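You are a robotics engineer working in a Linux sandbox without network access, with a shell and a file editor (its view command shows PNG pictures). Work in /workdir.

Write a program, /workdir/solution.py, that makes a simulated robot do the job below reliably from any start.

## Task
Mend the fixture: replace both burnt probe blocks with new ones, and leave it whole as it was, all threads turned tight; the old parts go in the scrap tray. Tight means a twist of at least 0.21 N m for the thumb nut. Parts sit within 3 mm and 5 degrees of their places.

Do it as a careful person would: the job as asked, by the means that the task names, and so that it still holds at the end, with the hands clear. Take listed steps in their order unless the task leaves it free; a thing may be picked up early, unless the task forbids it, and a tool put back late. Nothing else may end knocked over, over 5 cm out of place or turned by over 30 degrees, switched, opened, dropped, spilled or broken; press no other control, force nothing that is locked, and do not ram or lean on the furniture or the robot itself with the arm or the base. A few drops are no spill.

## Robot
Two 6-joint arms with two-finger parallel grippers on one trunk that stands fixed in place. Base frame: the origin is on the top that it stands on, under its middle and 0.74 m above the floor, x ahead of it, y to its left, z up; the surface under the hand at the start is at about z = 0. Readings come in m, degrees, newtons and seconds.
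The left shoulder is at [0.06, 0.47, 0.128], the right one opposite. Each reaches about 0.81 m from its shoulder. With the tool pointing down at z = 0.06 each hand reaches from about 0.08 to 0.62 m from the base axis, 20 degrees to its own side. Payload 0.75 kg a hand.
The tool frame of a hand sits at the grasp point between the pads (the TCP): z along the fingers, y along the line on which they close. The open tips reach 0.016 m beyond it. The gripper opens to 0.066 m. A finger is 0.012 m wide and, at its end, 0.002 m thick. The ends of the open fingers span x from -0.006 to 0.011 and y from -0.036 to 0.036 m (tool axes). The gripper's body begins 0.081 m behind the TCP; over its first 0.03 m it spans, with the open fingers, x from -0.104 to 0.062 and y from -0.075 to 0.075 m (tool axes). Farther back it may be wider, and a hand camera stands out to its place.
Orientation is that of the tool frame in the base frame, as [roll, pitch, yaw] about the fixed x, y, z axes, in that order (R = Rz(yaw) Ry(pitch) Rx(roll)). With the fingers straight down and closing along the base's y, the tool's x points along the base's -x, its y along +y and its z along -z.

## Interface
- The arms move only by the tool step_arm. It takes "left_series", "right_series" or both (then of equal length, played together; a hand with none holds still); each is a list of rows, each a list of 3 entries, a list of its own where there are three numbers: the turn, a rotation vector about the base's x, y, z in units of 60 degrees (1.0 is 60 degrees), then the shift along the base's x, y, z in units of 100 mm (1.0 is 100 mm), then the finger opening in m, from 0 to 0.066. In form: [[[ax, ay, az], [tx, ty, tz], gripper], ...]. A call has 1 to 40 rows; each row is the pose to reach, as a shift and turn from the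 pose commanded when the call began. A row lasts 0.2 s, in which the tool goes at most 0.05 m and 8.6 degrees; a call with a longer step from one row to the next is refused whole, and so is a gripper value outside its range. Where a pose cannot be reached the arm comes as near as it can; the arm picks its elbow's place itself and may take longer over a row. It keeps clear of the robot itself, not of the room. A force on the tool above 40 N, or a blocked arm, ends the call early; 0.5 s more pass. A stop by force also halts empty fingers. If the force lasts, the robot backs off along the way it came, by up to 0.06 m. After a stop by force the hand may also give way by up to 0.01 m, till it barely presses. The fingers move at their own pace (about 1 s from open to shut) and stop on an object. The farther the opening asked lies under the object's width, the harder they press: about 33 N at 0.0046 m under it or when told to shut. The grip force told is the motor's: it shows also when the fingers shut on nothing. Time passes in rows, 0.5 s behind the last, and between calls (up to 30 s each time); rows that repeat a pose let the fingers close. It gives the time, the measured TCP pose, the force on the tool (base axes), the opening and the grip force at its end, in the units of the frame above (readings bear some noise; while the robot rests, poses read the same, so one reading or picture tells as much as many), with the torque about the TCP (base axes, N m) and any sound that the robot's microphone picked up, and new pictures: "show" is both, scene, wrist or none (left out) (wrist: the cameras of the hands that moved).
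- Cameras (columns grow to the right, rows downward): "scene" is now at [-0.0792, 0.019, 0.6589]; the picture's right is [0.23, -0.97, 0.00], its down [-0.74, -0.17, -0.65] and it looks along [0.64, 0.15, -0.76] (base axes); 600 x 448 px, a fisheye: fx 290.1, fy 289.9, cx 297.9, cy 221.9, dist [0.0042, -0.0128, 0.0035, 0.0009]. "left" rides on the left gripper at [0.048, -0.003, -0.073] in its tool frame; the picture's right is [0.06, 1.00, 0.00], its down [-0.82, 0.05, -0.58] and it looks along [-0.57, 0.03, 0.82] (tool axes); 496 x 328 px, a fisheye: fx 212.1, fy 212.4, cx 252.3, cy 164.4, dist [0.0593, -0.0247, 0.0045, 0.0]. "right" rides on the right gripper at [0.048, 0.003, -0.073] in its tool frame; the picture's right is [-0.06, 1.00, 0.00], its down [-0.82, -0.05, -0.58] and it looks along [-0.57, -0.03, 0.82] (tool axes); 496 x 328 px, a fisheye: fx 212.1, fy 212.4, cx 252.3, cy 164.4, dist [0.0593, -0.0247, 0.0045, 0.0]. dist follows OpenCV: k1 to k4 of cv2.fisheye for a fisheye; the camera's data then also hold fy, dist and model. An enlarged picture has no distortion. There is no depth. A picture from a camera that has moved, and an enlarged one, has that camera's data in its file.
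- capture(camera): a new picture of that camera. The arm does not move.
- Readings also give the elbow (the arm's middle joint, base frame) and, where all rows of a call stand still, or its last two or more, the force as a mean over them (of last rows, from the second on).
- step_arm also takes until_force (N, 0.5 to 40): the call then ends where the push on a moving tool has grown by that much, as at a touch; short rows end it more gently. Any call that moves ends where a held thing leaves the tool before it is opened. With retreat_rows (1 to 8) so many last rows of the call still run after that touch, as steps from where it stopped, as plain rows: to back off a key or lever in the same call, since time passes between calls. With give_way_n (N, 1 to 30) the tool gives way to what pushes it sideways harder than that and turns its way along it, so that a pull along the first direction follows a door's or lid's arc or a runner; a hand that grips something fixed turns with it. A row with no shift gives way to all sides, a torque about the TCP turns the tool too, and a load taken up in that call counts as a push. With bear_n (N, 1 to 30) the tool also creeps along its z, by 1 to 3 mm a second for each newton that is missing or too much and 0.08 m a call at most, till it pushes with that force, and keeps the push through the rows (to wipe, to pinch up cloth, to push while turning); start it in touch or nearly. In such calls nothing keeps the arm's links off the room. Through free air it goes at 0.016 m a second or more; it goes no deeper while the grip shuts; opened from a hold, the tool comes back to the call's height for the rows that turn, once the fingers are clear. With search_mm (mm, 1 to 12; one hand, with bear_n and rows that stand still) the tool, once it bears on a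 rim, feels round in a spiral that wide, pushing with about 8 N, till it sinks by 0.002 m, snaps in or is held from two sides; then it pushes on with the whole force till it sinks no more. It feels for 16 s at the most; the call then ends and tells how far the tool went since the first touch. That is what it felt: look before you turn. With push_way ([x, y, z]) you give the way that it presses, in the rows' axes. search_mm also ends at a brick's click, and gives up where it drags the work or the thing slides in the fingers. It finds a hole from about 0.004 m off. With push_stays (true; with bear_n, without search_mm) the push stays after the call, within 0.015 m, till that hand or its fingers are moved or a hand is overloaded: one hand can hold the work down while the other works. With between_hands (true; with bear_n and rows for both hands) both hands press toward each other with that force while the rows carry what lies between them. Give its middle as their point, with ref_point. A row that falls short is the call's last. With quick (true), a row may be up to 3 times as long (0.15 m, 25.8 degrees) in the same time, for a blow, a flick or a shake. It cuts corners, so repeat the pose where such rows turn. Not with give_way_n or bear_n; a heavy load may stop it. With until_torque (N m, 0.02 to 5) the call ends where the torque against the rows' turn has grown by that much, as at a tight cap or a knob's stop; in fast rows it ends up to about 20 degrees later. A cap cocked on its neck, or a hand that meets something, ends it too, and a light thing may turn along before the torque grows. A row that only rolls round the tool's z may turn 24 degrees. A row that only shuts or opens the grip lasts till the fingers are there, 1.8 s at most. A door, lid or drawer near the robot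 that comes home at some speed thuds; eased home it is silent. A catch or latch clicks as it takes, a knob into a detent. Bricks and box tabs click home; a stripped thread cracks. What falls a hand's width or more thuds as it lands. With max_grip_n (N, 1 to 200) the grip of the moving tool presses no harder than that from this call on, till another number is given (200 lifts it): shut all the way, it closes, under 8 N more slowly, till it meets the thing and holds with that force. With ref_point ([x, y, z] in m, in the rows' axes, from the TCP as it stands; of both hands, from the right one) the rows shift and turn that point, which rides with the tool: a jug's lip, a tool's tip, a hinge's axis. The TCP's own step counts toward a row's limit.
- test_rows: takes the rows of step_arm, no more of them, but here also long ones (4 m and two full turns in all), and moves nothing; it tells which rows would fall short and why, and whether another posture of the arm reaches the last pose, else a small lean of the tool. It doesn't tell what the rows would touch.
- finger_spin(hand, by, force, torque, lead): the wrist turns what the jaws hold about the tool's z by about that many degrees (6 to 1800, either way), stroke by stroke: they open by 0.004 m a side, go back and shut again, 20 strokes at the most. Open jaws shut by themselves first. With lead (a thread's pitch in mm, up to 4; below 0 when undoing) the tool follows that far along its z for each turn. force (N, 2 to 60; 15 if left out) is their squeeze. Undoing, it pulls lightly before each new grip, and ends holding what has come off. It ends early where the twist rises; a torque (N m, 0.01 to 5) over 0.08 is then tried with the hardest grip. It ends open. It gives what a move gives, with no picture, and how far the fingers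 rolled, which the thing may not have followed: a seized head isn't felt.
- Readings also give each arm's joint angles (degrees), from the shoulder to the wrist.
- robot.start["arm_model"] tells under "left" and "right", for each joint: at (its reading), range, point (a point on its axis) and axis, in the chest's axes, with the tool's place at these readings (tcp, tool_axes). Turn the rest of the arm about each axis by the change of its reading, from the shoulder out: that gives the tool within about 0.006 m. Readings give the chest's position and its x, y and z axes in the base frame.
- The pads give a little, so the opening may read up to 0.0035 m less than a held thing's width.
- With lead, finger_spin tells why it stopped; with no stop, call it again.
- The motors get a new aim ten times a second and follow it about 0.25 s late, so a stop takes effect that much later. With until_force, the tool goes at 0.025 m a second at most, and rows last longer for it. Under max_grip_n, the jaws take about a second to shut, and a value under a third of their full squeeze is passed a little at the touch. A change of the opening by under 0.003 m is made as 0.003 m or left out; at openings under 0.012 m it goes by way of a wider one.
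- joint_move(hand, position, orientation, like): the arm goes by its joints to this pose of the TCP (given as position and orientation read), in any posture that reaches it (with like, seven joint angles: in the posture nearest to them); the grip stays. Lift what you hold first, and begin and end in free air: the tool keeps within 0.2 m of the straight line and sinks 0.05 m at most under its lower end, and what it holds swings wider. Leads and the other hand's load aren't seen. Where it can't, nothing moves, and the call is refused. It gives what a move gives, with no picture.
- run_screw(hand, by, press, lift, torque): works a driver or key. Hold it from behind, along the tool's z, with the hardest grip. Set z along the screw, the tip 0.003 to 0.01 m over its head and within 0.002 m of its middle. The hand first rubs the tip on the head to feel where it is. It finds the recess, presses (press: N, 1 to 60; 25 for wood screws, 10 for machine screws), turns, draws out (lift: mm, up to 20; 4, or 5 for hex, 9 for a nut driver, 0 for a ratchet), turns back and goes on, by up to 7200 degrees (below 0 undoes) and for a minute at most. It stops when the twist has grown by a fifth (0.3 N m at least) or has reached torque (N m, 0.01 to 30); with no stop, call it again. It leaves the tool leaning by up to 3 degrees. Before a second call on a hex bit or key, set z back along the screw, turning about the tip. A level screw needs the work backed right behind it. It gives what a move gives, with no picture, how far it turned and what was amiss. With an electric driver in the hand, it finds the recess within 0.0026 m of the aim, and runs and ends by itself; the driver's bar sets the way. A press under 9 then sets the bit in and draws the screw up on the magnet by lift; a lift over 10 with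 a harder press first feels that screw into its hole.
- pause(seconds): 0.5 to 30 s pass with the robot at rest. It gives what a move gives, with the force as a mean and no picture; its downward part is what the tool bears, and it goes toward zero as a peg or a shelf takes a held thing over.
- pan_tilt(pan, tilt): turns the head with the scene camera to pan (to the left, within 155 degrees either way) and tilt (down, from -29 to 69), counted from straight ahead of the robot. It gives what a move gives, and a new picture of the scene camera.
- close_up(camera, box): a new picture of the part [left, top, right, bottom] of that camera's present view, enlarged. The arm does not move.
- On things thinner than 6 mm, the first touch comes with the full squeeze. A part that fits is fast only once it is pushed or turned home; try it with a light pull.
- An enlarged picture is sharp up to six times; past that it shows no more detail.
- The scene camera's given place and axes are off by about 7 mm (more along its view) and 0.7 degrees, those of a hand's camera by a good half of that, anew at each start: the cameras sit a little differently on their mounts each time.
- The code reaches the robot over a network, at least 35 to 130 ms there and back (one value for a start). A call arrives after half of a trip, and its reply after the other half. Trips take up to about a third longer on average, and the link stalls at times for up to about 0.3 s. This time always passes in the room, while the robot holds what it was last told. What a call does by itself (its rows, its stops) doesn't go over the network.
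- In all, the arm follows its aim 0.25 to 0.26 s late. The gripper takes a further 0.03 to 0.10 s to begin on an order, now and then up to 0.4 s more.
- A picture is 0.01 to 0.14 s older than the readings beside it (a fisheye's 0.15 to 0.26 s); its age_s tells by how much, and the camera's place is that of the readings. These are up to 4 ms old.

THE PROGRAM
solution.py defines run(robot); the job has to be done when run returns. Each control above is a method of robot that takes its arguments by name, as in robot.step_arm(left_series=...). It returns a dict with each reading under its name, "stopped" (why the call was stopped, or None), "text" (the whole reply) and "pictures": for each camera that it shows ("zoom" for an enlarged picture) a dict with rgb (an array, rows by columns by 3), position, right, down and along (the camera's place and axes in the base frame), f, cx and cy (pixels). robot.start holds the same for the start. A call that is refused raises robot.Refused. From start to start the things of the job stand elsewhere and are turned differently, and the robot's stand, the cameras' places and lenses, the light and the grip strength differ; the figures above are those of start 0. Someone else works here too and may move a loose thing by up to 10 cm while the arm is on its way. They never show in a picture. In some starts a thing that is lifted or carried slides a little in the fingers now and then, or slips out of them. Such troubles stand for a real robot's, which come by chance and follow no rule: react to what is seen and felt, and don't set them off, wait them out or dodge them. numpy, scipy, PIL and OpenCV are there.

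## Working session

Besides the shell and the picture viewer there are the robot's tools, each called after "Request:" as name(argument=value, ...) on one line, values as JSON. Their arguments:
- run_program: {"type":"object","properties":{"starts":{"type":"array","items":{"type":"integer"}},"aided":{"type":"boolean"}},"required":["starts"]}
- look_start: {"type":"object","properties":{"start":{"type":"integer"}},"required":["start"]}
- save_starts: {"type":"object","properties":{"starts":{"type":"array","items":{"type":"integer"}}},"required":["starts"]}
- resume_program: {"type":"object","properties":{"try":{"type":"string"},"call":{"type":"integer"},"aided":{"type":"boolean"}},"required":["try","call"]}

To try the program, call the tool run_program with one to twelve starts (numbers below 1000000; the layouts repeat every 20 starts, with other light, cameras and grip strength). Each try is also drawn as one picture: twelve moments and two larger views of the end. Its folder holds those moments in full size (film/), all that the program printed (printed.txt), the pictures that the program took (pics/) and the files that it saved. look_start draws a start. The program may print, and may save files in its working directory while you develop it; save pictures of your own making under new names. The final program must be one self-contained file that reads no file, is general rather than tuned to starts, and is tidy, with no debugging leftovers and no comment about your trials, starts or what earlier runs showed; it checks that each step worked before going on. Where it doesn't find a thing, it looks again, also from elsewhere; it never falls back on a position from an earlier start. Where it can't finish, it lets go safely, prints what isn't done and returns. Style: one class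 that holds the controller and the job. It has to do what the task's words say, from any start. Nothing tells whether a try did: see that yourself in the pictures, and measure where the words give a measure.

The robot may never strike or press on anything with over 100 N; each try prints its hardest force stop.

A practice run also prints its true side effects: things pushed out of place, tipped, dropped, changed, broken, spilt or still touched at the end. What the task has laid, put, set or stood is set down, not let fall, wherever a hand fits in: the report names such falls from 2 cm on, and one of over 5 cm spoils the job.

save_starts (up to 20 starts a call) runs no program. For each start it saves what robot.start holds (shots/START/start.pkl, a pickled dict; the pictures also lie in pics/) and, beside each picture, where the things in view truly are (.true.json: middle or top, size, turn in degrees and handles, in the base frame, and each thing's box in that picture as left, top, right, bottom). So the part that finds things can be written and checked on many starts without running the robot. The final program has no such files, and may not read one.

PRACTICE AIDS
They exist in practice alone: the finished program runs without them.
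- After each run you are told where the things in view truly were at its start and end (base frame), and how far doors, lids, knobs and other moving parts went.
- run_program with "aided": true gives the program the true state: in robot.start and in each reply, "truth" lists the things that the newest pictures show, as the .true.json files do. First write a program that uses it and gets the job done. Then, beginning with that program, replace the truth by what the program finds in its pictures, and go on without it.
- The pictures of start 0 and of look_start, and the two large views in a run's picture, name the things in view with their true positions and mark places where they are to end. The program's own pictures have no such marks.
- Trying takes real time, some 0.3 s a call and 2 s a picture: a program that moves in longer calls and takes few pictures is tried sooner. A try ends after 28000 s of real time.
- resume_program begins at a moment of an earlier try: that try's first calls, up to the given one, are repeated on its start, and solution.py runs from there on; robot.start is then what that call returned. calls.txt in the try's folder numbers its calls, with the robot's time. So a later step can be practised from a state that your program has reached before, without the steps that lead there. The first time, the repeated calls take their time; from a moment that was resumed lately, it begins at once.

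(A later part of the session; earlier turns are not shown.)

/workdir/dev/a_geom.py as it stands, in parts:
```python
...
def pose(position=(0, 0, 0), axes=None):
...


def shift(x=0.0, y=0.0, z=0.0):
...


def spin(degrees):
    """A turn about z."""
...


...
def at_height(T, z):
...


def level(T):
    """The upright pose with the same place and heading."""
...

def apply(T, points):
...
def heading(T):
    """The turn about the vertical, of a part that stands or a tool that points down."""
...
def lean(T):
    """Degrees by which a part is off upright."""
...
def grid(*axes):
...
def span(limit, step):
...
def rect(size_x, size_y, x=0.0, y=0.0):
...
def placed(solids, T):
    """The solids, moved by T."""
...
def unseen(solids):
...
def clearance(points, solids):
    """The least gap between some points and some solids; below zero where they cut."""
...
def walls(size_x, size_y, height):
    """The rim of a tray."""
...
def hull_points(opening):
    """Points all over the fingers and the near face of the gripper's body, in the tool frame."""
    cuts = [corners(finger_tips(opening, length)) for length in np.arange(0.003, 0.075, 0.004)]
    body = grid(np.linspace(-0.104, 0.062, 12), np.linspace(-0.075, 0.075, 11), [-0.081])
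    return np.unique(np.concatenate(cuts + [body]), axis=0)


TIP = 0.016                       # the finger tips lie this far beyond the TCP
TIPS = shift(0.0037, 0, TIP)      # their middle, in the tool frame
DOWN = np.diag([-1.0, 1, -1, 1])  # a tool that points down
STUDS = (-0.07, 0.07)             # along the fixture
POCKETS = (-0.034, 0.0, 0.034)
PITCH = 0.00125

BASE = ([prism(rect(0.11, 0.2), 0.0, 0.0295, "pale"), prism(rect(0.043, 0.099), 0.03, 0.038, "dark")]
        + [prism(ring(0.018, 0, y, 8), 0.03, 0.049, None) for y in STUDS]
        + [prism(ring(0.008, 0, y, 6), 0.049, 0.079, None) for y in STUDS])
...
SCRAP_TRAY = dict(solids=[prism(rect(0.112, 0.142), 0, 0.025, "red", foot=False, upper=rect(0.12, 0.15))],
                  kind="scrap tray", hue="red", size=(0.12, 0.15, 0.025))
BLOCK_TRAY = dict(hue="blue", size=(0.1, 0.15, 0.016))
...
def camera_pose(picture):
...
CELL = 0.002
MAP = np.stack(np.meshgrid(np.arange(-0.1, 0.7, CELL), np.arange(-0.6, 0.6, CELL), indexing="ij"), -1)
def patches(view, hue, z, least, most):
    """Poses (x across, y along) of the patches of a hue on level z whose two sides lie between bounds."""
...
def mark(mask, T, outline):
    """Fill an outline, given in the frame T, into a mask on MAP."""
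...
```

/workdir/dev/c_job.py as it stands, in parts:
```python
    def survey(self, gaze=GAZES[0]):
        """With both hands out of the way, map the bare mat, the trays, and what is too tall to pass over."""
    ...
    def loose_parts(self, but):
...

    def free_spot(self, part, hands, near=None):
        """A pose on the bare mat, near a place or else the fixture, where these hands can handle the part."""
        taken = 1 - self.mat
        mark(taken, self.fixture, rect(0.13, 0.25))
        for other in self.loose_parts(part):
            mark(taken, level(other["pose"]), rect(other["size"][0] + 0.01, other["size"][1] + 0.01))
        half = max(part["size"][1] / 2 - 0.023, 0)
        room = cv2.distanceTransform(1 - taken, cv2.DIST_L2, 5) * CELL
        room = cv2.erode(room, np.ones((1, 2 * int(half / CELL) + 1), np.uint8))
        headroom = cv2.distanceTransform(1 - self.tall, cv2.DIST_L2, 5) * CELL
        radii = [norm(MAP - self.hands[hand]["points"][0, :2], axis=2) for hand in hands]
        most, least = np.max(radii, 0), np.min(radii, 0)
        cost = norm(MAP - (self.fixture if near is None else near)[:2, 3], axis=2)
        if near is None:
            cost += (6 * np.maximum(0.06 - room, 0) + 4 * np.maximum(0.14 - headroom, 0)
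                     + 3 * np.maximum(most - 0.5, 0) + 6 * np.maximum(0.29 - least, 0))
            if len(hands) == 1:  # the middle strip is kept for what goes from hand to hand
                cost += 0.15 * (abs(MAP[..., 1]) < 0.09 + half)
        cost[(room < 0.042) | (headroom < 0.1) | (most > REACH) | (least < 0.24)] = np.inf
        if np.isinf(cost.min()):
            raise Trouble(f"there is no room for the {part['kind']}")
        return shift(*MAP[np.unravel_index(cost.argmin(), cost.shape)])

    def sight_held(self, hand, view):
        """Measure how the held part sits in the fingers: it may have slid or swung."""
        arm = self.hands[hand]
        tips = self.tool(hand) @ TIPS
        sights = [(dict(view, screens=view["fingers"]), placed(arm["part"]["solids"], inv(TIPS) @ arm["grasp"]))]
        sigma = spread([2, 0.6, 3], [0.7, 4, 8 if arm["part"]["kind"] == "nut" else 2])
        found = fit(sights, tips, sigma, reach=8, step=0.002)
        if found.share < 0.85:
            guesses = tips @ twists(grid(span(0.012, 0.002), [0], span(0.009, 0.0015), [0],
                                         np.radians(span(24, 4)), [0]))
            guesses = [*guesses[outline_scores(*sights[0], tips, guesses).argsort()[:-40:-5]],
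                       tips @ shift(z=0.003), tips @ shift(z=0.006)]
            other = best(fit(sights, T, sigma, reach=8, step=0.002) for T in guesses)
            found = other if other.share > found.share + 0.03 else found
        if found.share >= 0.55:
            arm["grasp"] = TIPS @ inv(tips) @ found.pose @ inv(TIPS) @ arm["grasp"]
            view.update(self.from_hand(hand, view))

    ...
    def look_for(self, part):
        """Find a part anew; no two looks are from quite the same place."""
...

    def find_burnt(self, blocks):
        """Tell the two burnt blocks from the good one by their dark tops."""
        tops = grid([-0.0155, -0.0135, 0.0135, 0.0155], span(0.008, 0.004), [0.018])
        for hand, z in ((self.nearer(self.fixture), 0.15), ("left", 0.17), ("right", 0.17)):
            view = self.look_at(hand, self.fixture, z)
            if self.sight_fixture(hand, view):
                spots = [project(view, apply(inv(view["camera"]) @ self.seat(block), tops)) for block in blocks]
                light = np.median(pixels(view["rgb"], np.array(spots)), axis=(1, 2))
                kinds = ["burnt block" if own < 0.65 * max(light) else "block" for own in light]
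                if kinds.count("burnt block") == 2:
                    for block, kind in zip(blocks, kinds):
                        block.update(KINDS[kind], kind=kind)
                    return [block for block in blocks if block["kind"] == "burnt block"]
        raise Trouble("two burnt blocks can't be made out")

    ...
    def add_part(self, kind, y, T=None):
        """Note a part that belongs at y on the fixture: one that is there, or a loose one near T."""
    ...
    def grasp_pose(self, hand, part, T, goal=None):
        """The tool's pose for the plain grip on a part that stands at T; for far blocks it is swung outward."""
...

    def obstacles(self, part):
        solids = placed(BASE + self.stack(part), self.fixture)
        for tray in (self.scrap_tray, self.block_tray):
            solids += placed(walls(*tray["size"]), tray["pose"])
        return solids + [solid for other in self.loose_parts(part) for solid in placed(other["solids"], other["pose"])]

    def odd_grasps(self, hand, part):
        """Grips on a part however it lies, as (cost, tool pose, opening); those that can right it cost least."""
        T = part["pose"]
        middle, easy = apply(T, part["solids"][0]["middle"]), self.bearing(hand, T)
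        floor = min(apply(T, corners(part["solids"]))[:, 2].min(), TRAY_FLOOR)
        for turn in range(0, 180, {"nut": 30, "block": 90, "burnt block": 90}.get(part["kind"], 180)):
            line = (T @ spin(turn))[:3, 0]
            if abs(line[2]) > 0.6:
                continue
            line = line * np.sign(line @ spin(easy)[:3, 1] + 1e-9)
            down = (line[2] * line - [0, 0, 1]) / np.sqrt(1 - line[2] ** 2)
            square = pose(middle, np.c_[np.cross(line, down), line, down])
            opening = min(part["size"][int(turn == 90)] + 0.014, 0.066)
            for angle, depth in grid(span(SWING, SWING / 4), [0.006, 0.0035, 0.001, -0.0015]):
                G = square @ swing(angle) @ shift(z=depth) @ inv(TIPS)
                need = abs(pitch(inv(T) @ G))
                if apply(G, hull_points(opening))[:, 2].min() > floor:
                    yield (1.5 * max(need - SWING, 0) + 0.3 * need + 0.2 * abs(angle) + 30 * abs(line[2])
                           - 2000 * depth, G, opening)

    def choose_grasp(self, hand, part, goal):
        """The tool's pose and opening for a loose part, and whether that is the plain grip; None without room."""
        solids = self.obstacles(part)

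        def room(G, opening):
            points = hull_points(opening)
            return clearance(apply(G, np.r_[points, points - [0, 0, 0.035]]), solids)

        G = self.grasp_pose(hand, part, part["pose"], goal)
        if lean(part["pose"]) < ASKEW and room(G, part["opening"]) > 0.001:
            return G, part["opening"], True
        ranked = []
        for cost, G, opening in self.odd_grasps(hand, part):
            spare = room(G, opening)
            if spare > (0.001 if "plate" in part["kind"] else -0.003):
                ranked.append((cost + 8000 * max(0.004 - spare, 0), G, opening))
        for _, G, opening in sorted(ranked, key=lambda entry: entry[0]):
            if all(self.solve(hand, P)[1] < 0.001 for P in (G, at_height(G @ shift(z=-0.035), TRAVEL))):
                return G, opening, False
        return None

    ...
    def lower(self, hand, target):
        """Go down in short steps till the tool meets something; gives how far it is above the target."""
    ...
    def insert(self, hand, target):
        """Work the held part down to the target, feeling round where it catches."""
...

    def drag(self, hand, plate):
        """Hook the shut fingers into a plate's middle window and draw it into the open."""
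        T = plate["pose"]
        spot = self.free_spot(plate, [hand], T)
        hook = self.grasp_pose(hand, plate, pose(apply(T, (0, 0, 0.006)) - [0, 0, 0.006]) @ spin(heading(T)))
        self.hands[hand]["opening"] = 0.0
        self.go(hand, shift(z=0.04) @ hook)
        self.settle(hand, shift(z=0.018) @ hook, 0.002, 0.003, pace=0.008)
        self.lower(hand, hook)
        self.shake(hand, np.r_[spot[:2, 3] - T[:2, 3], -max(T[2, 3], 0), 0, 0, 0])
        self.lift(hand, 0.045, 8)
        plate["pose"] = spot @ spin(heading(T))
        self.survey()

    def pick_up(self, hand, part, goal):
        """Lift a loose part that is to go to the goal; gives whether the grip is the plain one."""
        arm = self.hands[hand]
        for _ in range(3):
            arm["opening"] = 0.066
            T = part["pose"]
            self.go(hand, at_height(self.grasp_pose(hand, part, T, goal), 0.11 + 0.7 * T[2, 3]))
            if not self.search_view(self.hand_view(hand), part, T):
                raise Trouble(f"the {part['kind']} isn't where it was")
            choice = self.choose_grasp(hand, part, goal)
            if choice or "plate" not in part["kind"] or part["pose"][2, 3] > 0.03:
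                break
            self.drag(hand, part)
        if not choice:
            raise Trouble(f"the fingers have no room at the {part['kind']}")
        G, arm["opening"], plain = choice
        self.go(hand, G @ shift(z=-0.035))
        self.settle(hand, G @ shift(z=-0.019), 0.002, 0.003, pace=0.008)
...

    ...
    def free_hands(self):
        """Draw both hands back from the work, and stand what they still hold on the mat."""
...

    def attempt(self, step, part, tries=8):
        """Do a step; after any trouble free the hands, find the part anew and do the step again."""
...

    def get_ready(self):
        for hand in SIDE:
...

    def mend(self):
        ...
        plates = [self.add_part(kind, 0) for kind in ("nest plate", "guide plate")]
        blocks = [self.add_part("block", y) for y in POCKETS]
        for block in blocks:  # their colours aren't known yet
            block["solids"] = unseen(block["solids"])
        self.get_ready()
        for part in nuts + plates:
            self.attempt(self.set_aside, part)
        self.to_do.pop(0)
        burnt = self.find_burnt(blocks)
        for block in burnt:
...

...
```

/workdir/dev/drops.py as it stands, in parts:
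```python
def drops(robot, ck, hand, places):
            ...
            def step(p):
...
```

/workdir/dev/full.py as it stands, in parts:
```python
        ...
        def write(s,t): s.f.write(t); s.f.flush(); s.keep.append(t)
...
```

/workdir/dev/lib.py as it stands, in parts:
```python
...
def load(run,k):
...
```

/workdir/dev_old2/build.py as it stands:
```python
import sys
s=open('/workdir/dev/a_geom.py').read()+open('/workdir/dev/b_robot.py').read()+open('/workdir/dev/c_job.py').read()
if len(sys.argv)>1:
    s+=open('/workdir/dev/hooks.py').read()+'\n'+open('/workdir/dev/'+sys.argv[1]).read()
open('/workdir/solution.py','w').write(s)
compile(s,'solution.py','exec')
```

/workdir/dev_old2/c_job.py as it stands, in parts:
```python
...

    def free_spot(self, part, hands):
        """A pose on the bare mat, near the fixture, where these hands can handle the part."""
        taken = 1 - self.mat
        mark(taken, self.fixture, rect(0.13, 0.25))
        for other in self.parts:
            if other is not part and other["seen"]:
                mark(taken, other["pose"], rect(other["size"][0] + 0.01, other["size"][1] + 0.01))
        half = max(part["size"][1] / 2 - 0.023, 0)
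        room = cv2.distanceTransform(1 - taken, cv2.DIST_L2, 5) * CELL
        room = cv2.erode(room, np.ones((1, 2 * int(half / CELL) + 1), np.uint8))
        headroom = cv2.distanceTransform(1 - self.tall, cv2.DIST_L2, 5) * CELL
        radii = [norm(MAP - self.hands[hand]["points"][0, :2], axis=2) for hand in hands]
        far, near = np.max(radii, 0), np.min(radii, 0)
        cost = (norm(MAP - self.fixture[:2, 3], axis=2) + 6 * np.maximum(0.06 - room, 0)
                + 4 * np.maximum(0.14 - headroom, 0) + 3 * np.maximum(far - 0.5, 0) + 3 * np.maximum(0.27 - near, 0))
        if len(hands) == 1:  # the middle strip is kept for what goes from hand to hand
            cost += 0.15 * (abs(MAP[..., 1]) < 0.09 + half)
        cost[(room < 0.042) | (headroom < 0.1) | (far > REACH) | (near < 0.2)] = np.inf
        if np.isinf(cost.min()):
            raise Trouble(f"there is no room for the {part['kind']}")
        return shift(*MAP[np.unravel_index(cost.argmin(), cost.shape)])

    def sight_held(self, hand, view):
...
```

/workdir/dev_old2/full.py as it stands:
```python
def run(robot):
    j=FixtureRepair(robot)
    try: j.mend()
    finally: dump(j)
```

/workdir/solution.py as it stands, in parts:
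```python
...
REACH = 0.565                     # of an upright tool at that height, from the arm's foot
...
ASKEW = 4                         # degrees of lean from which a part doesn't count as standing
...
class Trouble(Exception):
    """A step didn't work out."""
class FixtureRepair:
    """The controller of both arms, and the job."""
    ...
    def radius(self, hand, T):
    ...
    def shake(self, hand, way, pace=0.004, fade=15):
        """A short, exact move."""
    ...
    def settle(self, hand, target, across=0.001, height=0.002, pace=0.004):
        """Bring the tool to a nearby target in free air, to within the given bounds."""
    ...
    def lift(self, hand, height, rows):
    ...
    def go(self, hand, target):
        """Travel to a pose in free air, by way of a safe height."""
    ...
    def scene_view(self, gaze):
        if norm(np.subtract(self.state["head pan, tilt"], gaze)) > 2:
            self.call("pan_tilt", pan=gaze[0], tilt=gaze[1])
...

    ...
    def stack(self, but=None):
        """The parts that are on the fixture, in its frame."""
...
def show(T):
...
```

```bash
cd /workdir; cat dev/hooks.py dev/full.py dev/drops.py dev/x14.py dev/build.py dev/stat.py
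```

```text
# ---- dev hooks
import pickle, time, os
np.set_printoptions(precision=2, suppress=True, linewidth=170)
LOG = []
def show(T):
    v = untwist(T) if np.ndim(T) == 2 else T
    return np.round(np.r_[v[:3] * 1000, np.degrees(v[3:])], 2)
_fit = fit
NCALL = [0, 0]
def fit(sights, prior, sigma, start=None, reach=12, step=0.003):
    F = _fit(sights, prior, sigma, start, reach, step)
    T, share = F[:2]
    import sys
    who = sys._getframe(1).f_code.co_name
    if who == '<genexpr>': return F
    NCALL[1] += 1
    print(f'   [{NCALL[0]}] fit#{NCALL[1]} {who} share {share:.2f} d', show(inv(prior) @ T), *([show(T)[:3].round(), f'lean {lean(T):.0f} merit {F.merit:.2f}'] if who == 'sight_loose' else []))
    os.makedirs('fits', exist_ok=True)
    for k, (view, solids) in enumerate(sights):
        im = cv2.resize(view['rgb'], None, fx=1.5, fy=1.5, interpolation=cv2.INTER_CUBIC)
        P, uv, n, o, hues = visible_edges(view, solids, T, step)
        if len(P):
            d, sc = seek_edges(view, uv, n, o, hues, 2.5)
            for p, dd, s in zip(uv, d, sc):
                col = (0, 255, 0) if abs(dd) < .6 and s > .08 else (255, 255, 0) if abs(dd) < 1.3 and s > .08 else (255, 0, 0)
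                cv2.circle(im, tuple(int(v) for v in np.round(((p + .5) * 1.5 - .5) * 16)), 16, col, -1, cv2.LINE_AA, 4)
        cv2.imwrite(f'fits/{NCALL[1]:03d}_{k}.jpg', im[..., ::-1])
    pickle.dump((sights, prior, sigma, start, reach, step), open(f'fits/{NCALL[1]:03d}.pkl', 'wb'))
    return F
_call = FixtureRepair.call
def call(self, control, **k):
    r = _call(self, control, **k)
    NCALL[0] += 1
    self.ncall = NCALL[0]
    LOG.append((control, k, {a: b for a, b in r.items() if a != 'pictures'}))
    if r.get('stopped'): print(f'   [{NCALL[0]}] STOPPED', control, r['stopped'][:90])
    std = ('left_', 'right_', 'chest', 'head pan', 'time_s', 'left joints', 'right joints')
    extra = [l for l in r['text'].split('\n') if not l.startswith(std) and 'times; it has' not in l and not l.startswith(('stops so far', 'stopped in row'))]
    if extra and control not in ('capture', 'test_rows'): print(f'   [{NCALL[0]}] {control}:', ' | '.join(extra)[:400])
    return r
FixtureRepair.call = call
_shake = FixtureRepair.shake
def _wrap_settle(f):
    def g(self, hand, target, *a, **k):
        n0 = NCALL[0]
        f(self, hand, target, *a, **k); ok = True
        print(f'   [{NCALL[0]}] t={self.state["time_s"]} settle {hand} n={NCALL[0]-n0} ok={ok} miss', show(gap(self.tool(hand), target)))
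        return ok
    return g
FixtureRepair.settle = _wrap_settle(FixtureRepair.settle)
def dump(job):
    pickle.dump(LOG, open('log.pkl', 'wb'))
    pickle.dump({k: v for k, v in job.__dict__.items() if k != 'robot'}, open('job.pkl', 'wb'))
def restore(robot, path, base=None):
    job = FixtureRepair.__new__(FixtureRepair)
    job.__dict__.update(pickle.load(open('/workdir/runs/' + path, 'rb')))
    job.robot = robot
    NCALL[0] = getattr(job, 'ncall', 0) if base is None else base
    for p in job.parts:
        if p['solids'][0]['hue']: p.update(KINDS[p['kind']])
    if not hasattr(job, 'random'):
        job.random = np.random.default_rng(0); job.to_do = ['x'] * 5
        job.block_tray = dict(BLOCK_TRAY, pose=job.block_tray, seen=True)
        for a in job.hands.values(): a['doubt'] = np.inf
    job.state = dict(robot.start) if 'left_position' in robot.start else job.state
    return job

def tell(j,h,tag=''):
    r=j.state
    print(f'  [{NCALL[0]}]',tag,'t',r['time_s'],'q',r[h+'_joint angles'],'w',j.width(h),'F',r[h+'_finger_force'],r[h+'_wrist_force'],r[h+'_wrist_torque'],'lag',show(gap(j.reading(h),j.hands[h]['rest'])))

def checkpoint(j, tag=''):
    os.makedirs('ck', exist_ok=True)
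    pickle.dump({k: v for k, v in j.__dict__.items() if k != 'robot'}, open(f'ck/{NCALL[0]}.pkl', 'wb'))
    print(f'== [{NCALL[0]}] t={j.state["time_s"]} {tag}')
def _ck(name):
    f = getattr(FixtureRepair, name, None)
    if f is None: return
    def g(self, *a, **k):
        r = f(self, *a, **k)
        checkpoint(self, f'{name} {[x["kind"] if isinstance(x, dict) else x for x in a if isinstance(x, (str, dict))]} -> {r if isinstance(r, (bool, str)) else ""}')
        return r
    setattr(FixtureRepair, name, g)
for _n in ('unscrew', 'set_down', 'take_off', 'get_ready', 'pick_up', 'put_on', 'straddle', 'set_aside', 'scrap', 'put_back', 'screw_down', 'look_for', 'free_hands', 'find_burnt', 'drag'): _ck(_n)
def _after(name, say):
    f = getattr(FixtureRepair, name)
    def g(self, *a, **k):
        r = f(self, *a, **k)
        print(f'   [{NCALL[0]}] {name}', say(self, r, *a))
        return r
    setattr(FixtureRepair, name, g)
def _inhand(j, h):
    a = j.hands[h]
    g = inv(a['grasp']) @ (TIPS if a['part']['kind'] != 'nut' else shift(z=TIP))
    return f"tips in part {show(g)[:3]} pitch {pitch(g):.1f} heading {heading(g):.1f}"
_after('sight_held', lambda j, r, h, v: _inhand(j, h))
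_after('sight_seated', lambda j, r, v, p: f"{p['kind']} {r} raised {p['raised'] * 1000:.1f}")
_after('free_spot', lambda j, r, *a: show(r)[:2])
_after('choose_grasp', lambda j, r, h, p, g: r and f'{show(r[0])[:3]} pitch {pitch(r[0]):.0f} heading {heading(r[0]):.0f} roll {np.degrees(np.arcsin(r[0][2, 1])):.0f} need {pitch(inv(p["pose"]) @ r[0]):.0f} {r[1:]}')
_after('search_view', lambda j, r, v, p, n: f"{p['kind']} {r} {show(p['pose'])[:3]} lean {lean(p['pose']):.0f} heading {heading(p['pose']):.0f}")
_after('lower', lambda j, r, h, t: f'{r * 1000:.1f} lag {j.lag(h) * 1000:.1f}')
_after('feel', lambda j, r, h, *a: f'z {j.tool(h)[2, 3] * 1000:.1f} lag {j.lag(h) * 1000:.1f}')
_after('insert', lambda j, r, h, t: f'{show(gap(j.tool(h), t))} lag {j.lag(h) * 1000:.1f}')
_after('find_fixture', lambda j, r: f'{show(j.fixture)} head {show(j.head)}')
_after('find_trays', lambda j, r: f"{show(j.block_tray['pose'])} {show(j.scrap_tray['pose'])}")
_after('calibrate_arm', lambda j, r, h: f"{h} {np.degrees(j.hands[h]['errors'][:6])} {j.hands[h]['errors'][6:] * 1000}")
_after('roll_back', lambda j, r, h, n, a: f"raised {n['raised'] * 1000:.1f} off {show(gap(j.tool(h), j.grasp_pose(h, n, j.where(n))))[:3]} lean {lean(j.tool(h)):.1f}")

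_search = FixtureRepair.search_view
def search_view(self, view, part, near):
    os.makedirs('views', exist_ok=True)
    pickle.dump((view, dict(part), near, {k: v for k, v in self.__dict__.items() if k not in ('robot', 'state', 'lens', 'mat', 'tall')}), open(f'views/{NCALL[0]}_{part["kind"][:5]}.pkl', 'wb'))
    return _search(self, view, part, near)
FixtureRepair.search_view = search_view
def run(robot):
    import contextlib
    j=FixtureRepair(robot)
    class Tee:
        def __init__(s): s.f=open('log.txt','w'); s.keep=[]
        def write(s,t): s.f.write(t); s.f.flush(); s.keep.append(t)
        def flush(s): pass
    tee=Tee()
    try:
        with contextlib.redirect_stdout(tee): j.run()
    finally:
        dump(j)
        print('\n'.join(l[:110] for l in ''.join(tee.keep).split('\n') if l.startswith(('Trouble','Giving','The fixture')))[-700:])
def drops(robot, ck, hand, places):
    import contextlib, traceback
    j=restore(robot,ck); part=j.hands[hand]['part']; out=[]
    f=open('log.txt','w')
    try:
      with contextlib.redirect_stdout(f):
        for k,(x,y,z,turn,sw) in enumerate(places):
            G=j.carry_pose(hand,j.fixture@shift(x,y,z)@spin(turn))@swing(sw)
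            j.go(hand,G)
            j.hands[hand]['part']=None; j.grip(hand,.066)
            part.update(pose=shift(*j.tool(hand)[:2,3]),seen=False,fitted=False)
            checkpoint(j,f'DROP {k}'); n0=NCALL[0]; t0=j.state['time_s']; got=[]
            def step(p):
                if not got: got.append(0); raise Trouble('dropped')
                out.append(f"   found {show(j.where(p))[:3]} lean {lean(j.where(p)):.0f} head {heading(j.where(p)):.0f}")
                j.survey(); return j.fetch(p, j.fixture)
            hand=j.attempt(step,part,4)
            out.append(f'drop {k} [{n0}] recovered after {NCALL[0]-n0} calls {j.state["time_s"]-t0:.0f}s')
    except Exception: out.append(traceback.format_exc()[-500:])
    finally: f.close(); dump(j); print('\n'.join(out))
def run(robot):
    drops(robot,'024_start15/ck/322.pkl','right',[(-.015,-.01,.098,5,0),(.06,0,.06,0,0),(.0,-.07,.1,15,0),(.025,.0,.098,-10,0),(-.05,-.13,.1,-15,0)])
import sys
s=''.join(open('/workdir/dev/'+f).read() for f in ('a_geom.py','b_robot.py','c_job.py'))
if len(sys.argv)>1:
    s+=''.join('\n'+open('/workdir/dev/'+f).read() for f in ('hooks.py','drops.py',sys.argv[1]))
open('/workdir/solution.py','w').write(s)
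compile(s,'solution.py','exec')
import sys,re,glob,numpy as np
for d in sys.argv[1:]:
  for f in sorted(glob.glob(f'/workdir/runs/{d}*/printed.txt')):
    t=open(f).read(); out=[]
    for h in ('left','right'):
        M=[(int(m[1]),m[2]=='True',np.array(m[3].split(),float)) for m in re.finditer(r'settle %s n=(\d) ok=(\w+) miss \[([^\]]*)\]'%h,t)]
        if M:
            e=np.array([m[2] for m in M])
            out.append(f'{h} N={len(M)} n={np.mean([m[0] for m in M]):.1f} bad={sum(not m[1] for m in M)} rms={np.round(np.sqrt((e[:,:3]**2).mean(0)),1)} maxxy={np.hypot(e[:,0],e[:,1]).max():.1f}')
    print(f.split('/')[-2],' | '.join(out),'feel',t.count('] feel'),'insert',t.count('] insert'))
```

```bash
cd /workdir; grep -n "" runs/028_start15/log.txt | grep -v "settle " | grep -v "fit#" | cut -c1-190 | sed -n 1,110p
```

```text
1:== [326] t=790.0 DROP 0
2:Trouble with the guide plate: dropped.
3:== [330] t=795.7 free_hands [] -> 
7:   [336] sight_seated guide plate False raised 0.0
10:   [336] search_view guide plate True [165.17 -64.8   12.78] lean 7 heading -10
11:== [336] t=806.6 look_for ['guide plate'] -> 
13:   [342] search_view guide plate True [165.58 -64.99  12.2 ] lean 7 heading -10
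14:   [342] choose_grasp [166.59 -59.45  25.51] pitch 8 heading 80 roll -0 need 1 (0.064, False)
18:== [352] t=844.2 pick_up ['right', 'guide plate'] -> False
19:   [352] free_spot [  70. -178.]
21:   [356] sight_held tips in part [-0.14 -0.28 -1.54] pitch 1.4 heading 90.1
23:   [360] lower 3.6 lag 3.0
24:== [363] t=868.0 set_down ['right'] -> 
26:   [366] search_view guide plate True [  71.68 -177.46    0.97] lean 0 heading 0
27:   [366] choose_grasp [  71.67 -173.76   18.47] pitch 0 heading 90 roll 0 need 0 (0.066, True)
31:== [375] t=892.0 pick_up ['right', 'guide plate'] -> True
32:== [379] t=898.9 DROP 1
33:Trouble with the guide plate: dropped.
34:== [383] t=904.2 free_hands [] -> 
38:   [388] sight_seated guide plate False raised 0.0
40:   [388] search_view guide plate True [371.66 -43.53   0.39] lean 0 heading 179
41:== [388] t=913.2 look_for ['guide plate'] -> 
43:   [393] search_view guide plate True [371.11 -44.75   0.25] lean 0 heading 179
44:   [393] choose_grasp None
45:   [393] free_spot [168.  -2.]
47:   [400] lower 14.2 lag 4.4
48:   [401] STOPPED step_arm stopped in row 14 (right hand): the force on the tool passed its limit at 40 N (the readin
49:Trouble with the guide plate: stopped in row 14 (right hand): the force on the tool passed its limit at 40 N (the readings are from after the stop); the commanded pose is now the measured
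50:== [405] t=953.4 free_hands [] -> 
54:   [407] sight_seated guide plate False raised 0.0
56:   [407] search_view guide plate True [371.37 -43.65   0.51] lean 0 heading 179
57:== [407] t=955.2 look_for ['guide plate'] -> 
59:   [413] search_view guide plate True [371.68 -42.77   0.8 ] lean 0 heading 179
60:   [413] choose_grasp None
61:   [413] free_spot [168.  -2.]
63:   [420] lower 0.1 lag 6.4
64:   [421] STOPPED step_arm stopped in row 14 (right hand): the arm was blocked (hand on something outside); the comma
65:Trouble with the guide plate: stopped in row 14 (right hand): the arm was blocked (hand on something outside); the commanded pose is now the measured one.
66:== [425] t=999.3 free_hands [] -> 
70:   [427] sight_seated guide plate False raised 0.0
72:   [427] search_view guide plate True [356.17 -45.62   2.05] lean 0 heading 180
73:== [427] t=1001.1 look_for ['guide plate'] -> 
75:   [433] search_view guide plate True [356.38 -45.19   1.3 ] lean 0 heading -180
76:   [433] choose_grasp None
77:   [433] free_spot [168.  -2.]
79:   [439] lower -1.3 lag 6.3
80:   [440] STOPPED step_arm stopped in row 13 (right hand): the arm was blocked; the commanded pose is now the measure
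81:Trouble with the guide plate: stopped in row 13 (right hand): the arm was blocked; the commanded pose is now the measured one.
```

View /workdir/runs/028_start15/film.png

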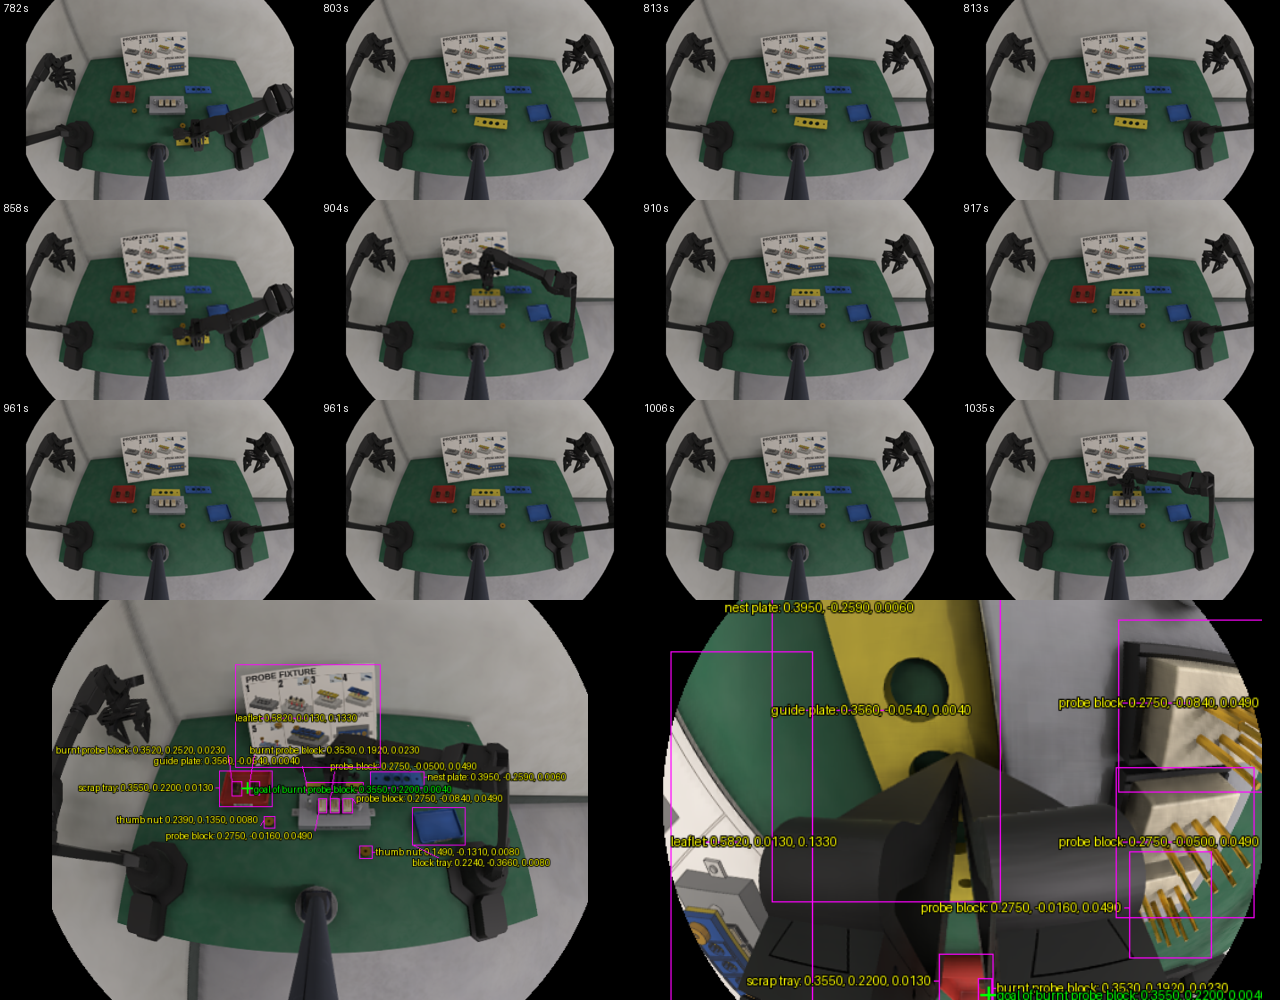

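```bash
cd /workdir; cp -r dev dev_old3; python3 - <<'E'
import re
p='dev/c_job.py'; s=open(p).read()
old=s[s.index('    def free_spot(self'):s.index('    def sight_held(self')]
new='''    def free_spot(self, part, hands):
        """A pose on the bare mat, near the fixture, where these hands can handle the part."""
        taken = 1 - self.mat
        mark(taken, self.fixture, rect(0.13, 0.25))
        for other in self.loose_parts(part):
            mark(taken, level(other["pose"]), rect(other["size"][0] + 0.01, other["size"][1] + 0.01))
        half = max(part["size"][1] / 2 - 0.023, 0)
        room = cv2.distanceTransform(1 - taken, cv2.DIST_L2, 5) * CELL
        room = cv2.erode(room, np.ones((1, 2 * int(half / CELL) + 1), np.uint8))
        headroom = cv2.distanceTransform(1 - self.tall, cv2.DIST_L2, 5) * CELL
        radii = [norm(MAP - self.hands[hand]["points"][0, :2], axis=2) for hand in hands]
        most, least = np.max(radii, 0), np.min(radii, 0)
        cost = (norm(MAP - self.fixture[:2, 3], axis=2) + 6 * np.maximum(0.06 - room, 0)
                + 4 * np.maximum(0.14 - headroom, 0) + 3 * np.maximum(most - 0.5, 0) + 6 * np.maximum(0.29 - least, 0))
        if len(hands) == 1:  # the middle strip is kept for what goes from hand to hand
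            cost += 0.15 * (abs(MAP[..., 1]) < 0.09 + half)
        cost[(room < 0.042) | (headroom < 0.1) | (most > REACH) | (least < 0.24)] = np.inf
        if np.isinf(cost.min()):
            raise Trouble(f"there is no room for the {part['kind']}")
        return shift(*MAP[np.unravel_index(cost.argmin(), cost.shape)])

'''
s=s.replace(old,new)
old=s[s.index('    def obstacles(self'):s.index('    def odd_grasps(self')]
new='''    def obstacles(self, part):
        solids = placed(BASE + self.stack(part), self.fixture)
        for tray in (self.scrap_tray, self.block_tray):
            solids += placed(walls(*tray["size"]), tray["pose"])
        return solids + [solid for other in self.loose_parts(part) for solid in placed(other["solids"], other["pose"])]

'''
s=s.replace(old,new)
s=s.replace('''        solids = self.obstacles(part)

        def room(G, opening):
            points = hull_points(opening)
            return clearance(apply(G, np.r_[points, points - [0, 0, 0.035]]), solids)

        G = self.grasp_pose(hand, part, part["pose"], goal)
        if lean(part["pose"]) < ASKEW and room(G, part["opening"]) > 0.001:
''','''        solids = self.obstacles(part)
        G = self.grasp_pose(hand, part, part["pose"], goal)
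        if lean(part["pose"]) < ASKEW and finger_room(G, part["opening"], solids) > 0.001:
''')
s=s.replace("spare = room(G, opening)","spare = finger_room(G, opening, solids)")
old=s[s.index('    def drag(self'):s.index('    def pick_up(self')]
new='''    def way_out(self, hand, plate):
        """The shortest slide over the mat that frees a plate for the fingers and runs into nothing."""
        flat, solids = at_height(level(plate["pose"]), 0), self.obstacles(plate)
        face = apply(flat, grid(span(0.027, 0.009), span(0.088, 0.008), [0.002]))
        gaps = [min(clearance(face, [solid]), 0.004) - 0.002 for solid in solids]
        G = self.grasp_pose(hand, plate, flat)
        for way in sorted(grid(span(0.12, 0.01), span(0.12, 0.01), [0]), key=norm):
            if (0.22 < self.radius(hand, pose(way) @ G) < REACH and clearance(face + way, solids) > 0.005
                    and finger_room(pose(way) @ G, plate["opening"], solids) > 0.008):
                swept = np.concatenate([face + k * way for k in np.arange(0.1, 1, 0.1)])
                if all(clearance(swept, [solid]) >= least for solid, least in zip(solids, gaps)):
                    return way
        raise Trouble(f"the {plate['kind']} is hemmed in")

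    def drag(self, hand, plate):
        """Hook the shut fingers into a plate's middle window and draw it into the open."""
        T, way = plate["pose"], self.way_out(hand, plate)
        hook = self.grasp_pose(hand, plate, pose(apply(T, (0, 0, 0.006)) - [0, 0, 0.006]) @ spin(heading(T)))
        self.hands[hand]["opening"] = 0.0
        self.go(hand, shift(z=0.04) @ hook)
        self.settle(hand, shift(z=0.018) @ hook, 0.002, 0.003, pace=0.008)
        self.lower(hand, hook)
        self.shake(hand, np.r_[way[:2] * (1 + 0.007 / max(norm(way), 0.007)), -max(T[2, 3], 0), 0, 0, 0])
        self.lift(hand, 0.045, 8)
        plate["pose"] = at_height(pose(way) @ level(T), 0)
        self.survey()

'''
s=s.replace(old,new)
old=s[s.index('    def attempt(self'):s.index('    def get_ready(self')]
new='''    def attempt(self, step, *parts, tries=8):
        """Do a step; after any trouble free the hands, find the step's parts anew and do it again."""
        for count in range(tries):
            try:
                if count:
                    self.free_hands()
                    for part in parts:
                        self.look_for(part)
                return step(*parts)
            except Trouble as trouble:
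                print(f"Trouble: {trouble}.")
        raise Trouble(f"a step failed {tries} times")

'''
s=s.replace(old,new)
s=s.replace('''    def find_burnt(self, blocks):
        """Tell the two burnt blocks from the good one by their dark tops."""
''','''    def find_burnt(self):
        """Tell the two burnt blocks from the good one by their dark tops."""
        blocks = [part for part in self.parts if part["kind"] == "block"]
''')
s=s.replace('''        blocks = [self.add_part("block", y) for y in POCKETS]
        for block in blocks:  # their colours aren't known yet
            block["solids"] = unseen(block["solids"])
        self.get_ready()
''','''        for y in POCKETS:
            block = self.add_part("block", y)
            block["solids"] = unseen(block["solids"])  # its colour isn't known yet
        self.attempt(self.get_ready, tries=3)
''')
s=s.replace("burnt = self.find_burnt(blocks)","burnt = self.attempt(self.find_burnt, tries=3)")
open(p,'w').write(s)
p='dev/a_geom.py'; s=open(p).read()
s=s.replace('''    return np.unique(np.concatenate(cuts + [body]), axis=0)

''','''    return np.unique(np.concatenate(cuts + [body]), axis=0)


def finger_room(G, opening, solids):
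    """The least gap between some solids and a gripper that comes to the pose G along its z."""
    points = hull_points(opening)
    return clearance(apply(G, np.r_[points, points - [0, 0, 0.035]]), solids)

''')
open(p,'w').write(s)
p='dev/drops.py'; s=open(p).read()
s=s.replace("j.attempt(step,part,4)","j.attempt(step,part,tries=4)")
open(p,'w').write(s)
E
python3 dev/build.py full.py
cat > /tmp/t6.py <<'E'
import sys,pickle,time; sys.path.insert(0,'/workdir')
import solution as S, numpy as np
from solution import *
j=FixtureRepair.__new__(FixtureRepair); j.__dict__.update(pickle.load(open('/workdir/runs/028_start15/ck/388.pkl','rb')))
pl=[p for p in j.parts if p['kind']=='guide plate'][0]
for x,y,t in ((.371,-.044,0),(.19,-.05,0),(.19,-.1,10),(.17,-.13,0),(.275,-.2,60),(.36,-.2,20)):
    pl['pose']=shift(x,y)@spin(t); t0=time.time()
    try: print(x,y,t,j.way_out('right',pl),time.time()-t0)
    except Trouble as e: print(x,y,t,e,time.time()-t0)
# patches on all starts
import glob
for n in range(20):
    st=pickle.load(open(f'/workdir/shots/{n}/start.pkl','rb')); pic=st['pictures']['scene']
    v=dict(pic,camera=camera_pose(pic),screens=[])
    o=[len(patches(v,"blue",0.067,(0.035,0.11),(0.1,0.24)))]
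    for tray in (SCRAP_TRAY,BLOCK_TRAY):
        sides=np.array(tray['size'][:2]); o.append([show(T)[[0,1,5]].round().tolist() for T in patches(v,tray['hue'],.8*tray['size'][2],sides-.015,sides+.035)])
    print(n,st['head pan, tilt'],o)
E
python3 /tmp/t6.py
```

```text
0.371 -0.044 0 [0.02 0.   0.  ] 0.037447214126586914
0.19 -0.05 0 [-0.03  0.04  0.  ] 0.06283903121948242
0.19 -0.1 10 the guide plate is hemmed in 0.9618673324584961
0.17 -0.13 0 [-0.07 -0.04  0.  ] 0.16234445571899414
0.275 -0.2 60 [-0.02 -0.01  0.  ] 0.01945638656616211
0.36 -0.2 20 [-0.06 -0.05  0.  ] 0.13435721397399902
0 [13.2, 49.2] [2, [[248.0, 170.0, 0.0]], [[253.0, -392.0, 29.0]]]
1 [14.4, 37.8] [1, [[369.0, 234.0, 0.0]], [[343.0, -298.0, -19.0]]]
2 [14.6, 61.3] [2, [[402.0, 182.0, 0.0]], [[303.0, -327.0, -6.0]]]
3 [-18.4, 43.3] [1, [[310.0, 278.0, 0.0]], [[208.0, -256.0, -32.0]]]
4 [14.2, 58.0] [1, [[420.0, 259.0, 0.0]], [[404.0, -248.0, -3.0]]]
5 [15.9, 45.9] [2, [[249.0, 217.0, 0.0]], [[229.0, -315.0, 14.0]]]
6 [7.4, 67.2] [2, [[305.0, 172.0, 0.0]], [[332.0, -357.0, 27.0]]]
7 [-25.9, 68.8] [1, [[268.0, 218.0, 0.0]], [[282.0, -362.0, -17.0]]]
8 [1.9, 68.8] [2, [[296.0, 212.0, 0.0]], [[163.0, -304.0, -36.0]]]
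9 [15.4, 60.7] [2, [[202.0, 312.0, 0.0]], [[77.0, -210.0, -1.0]]]
10 [25.0, 50.3] [2, [[199.0, 329.0, 0.0]], [[158.0, -273.0, -13.0]]]
11 [-16.1, 38.4] [2, [[303.0, 278.0, 0.0]], [[172.0, -252.0, 29.0]]]
12 [15.7, 41.2] [1, [[369.0, 238.0, 0.0]], [[330.0, -263.0, -38.0]]]
13 [-20.2, 68.8] [2, [[251.0, 320.0, 0.0]], [[129.0, -234.0, -27.0]]]
14 [17.6, 65.3] [2, [[418.0, 182.0, 0.0]], [[336.0, -295.0, 19.0]]]
15 [-1.3, 46.6] [2, [[350.0, 220.0, 0.0]], [[223.0, -353.0, 5.0]]]
16 [9.0, 32.3] [2, [[395.0, 270.0, 0.0]], [[303.0, -240.0, 29.0]]]
17 [20.3, 68.8] [2, [[315.0, 275.0, 0.0]], [[195.0, -276.0, -27.0]]]
18 [-27.2, 60.1] [2, [[396.0, 156.0, 0.0]], [[267.0, -385.0, 12.0]]]
19 [-18.8, 66.8] [2, [[349.0, 166.0, 0.0]], [[264.0, -380.0, 22.0]]]
```

```bash
cd /workdir; python3 - <<'E'
p='dev/c_job.py'; s=open(p).read()
old=s[s.index('    def obstacles(self'):s.index('    def odd_grasps(self')]
new='''    def obstacles(self, part, loose=True):
        solids = placed(BASE + self.stack(part), self.fixture)
        for tray in (self.scrap_tray, self.block_tray):
            solids += placed(walls(*tray["size"]), tray["pose"])
        for other in self.loose_parts(part) if loose else []:
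            solids += placed(other["solids"], other["pose"])
        return solids

'''
s=s.replace(old,new)
old=s[s.index('    def way_out(self'):s.index('    def drag(self')]
new='''    def way_out(self, hand, plate):
        """The shortest slide that frees a plate for the fingers; other parts are pushed only if they must be."""
        flat = at_height(level(plate["pose"]), 0)
        face = apply(flat, grid(span(0.027, 0.009), span(0.088, 0.008), [0.002]))
        G = self.grasp_pose(hand, plate, flat)
        for solids in (self.obstacles(plate), self.obstacles(plate, loose=False)):
            gaps = [min(clearance(face, [solid]), 0.004) - 0.002 for solid in solids]
            for way in sorted(grid(span(0.12, 0.01), span(0.12, 0.01), [0]), key=norm)[5:]:
                if (0.22 < self.radius(hand, pose(way) @ G) < REACH and clearance(face + way, solids) > 0.005
                        and finger_room(pose(way) @ G, plate["opening"], solids) > 0.008):
                    swept = np.concatenate([face + k * way for k in np.arange(0.1, 1, 0.1)])
                    if all(clearance(swept, [solid]) >= least for solid, least in zip(solids, gaps)):
                        return way
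        raise Trouble(f"the {plate['kind']} is hemmed in")

'''
s=s.replace(old,new)
s=s.replace("way[:2] * (1 + 0.007 / max(norm(way), 0.007))","way[:2] * (1 + 0.007 / norm(way))")
open(p,'w').write(s)
E
python3 dev/build.py full.py; python3 /tmp/t6.py | head -6
```

```text
0.371 -0.044 0 [0.02 0.   0.  ] 0.029420852661132812
0.19 -0.05 0 [-0.03  0.04  0.  ] 0.06129908561706543
0.19 -0.1 10 [-0.03  0.    0.  ] 0.9704232215881348
0.17 -0.13 0 [-0.07 -0.04  0.  ] 0.15329647064208984
0.275 -0.2 60 [-0.02 -0.01  0.  ] 0.017043113708496094
0.36 -0.2 20 [-0.06 -0.05  0.  ] 0.1275174617767334
```

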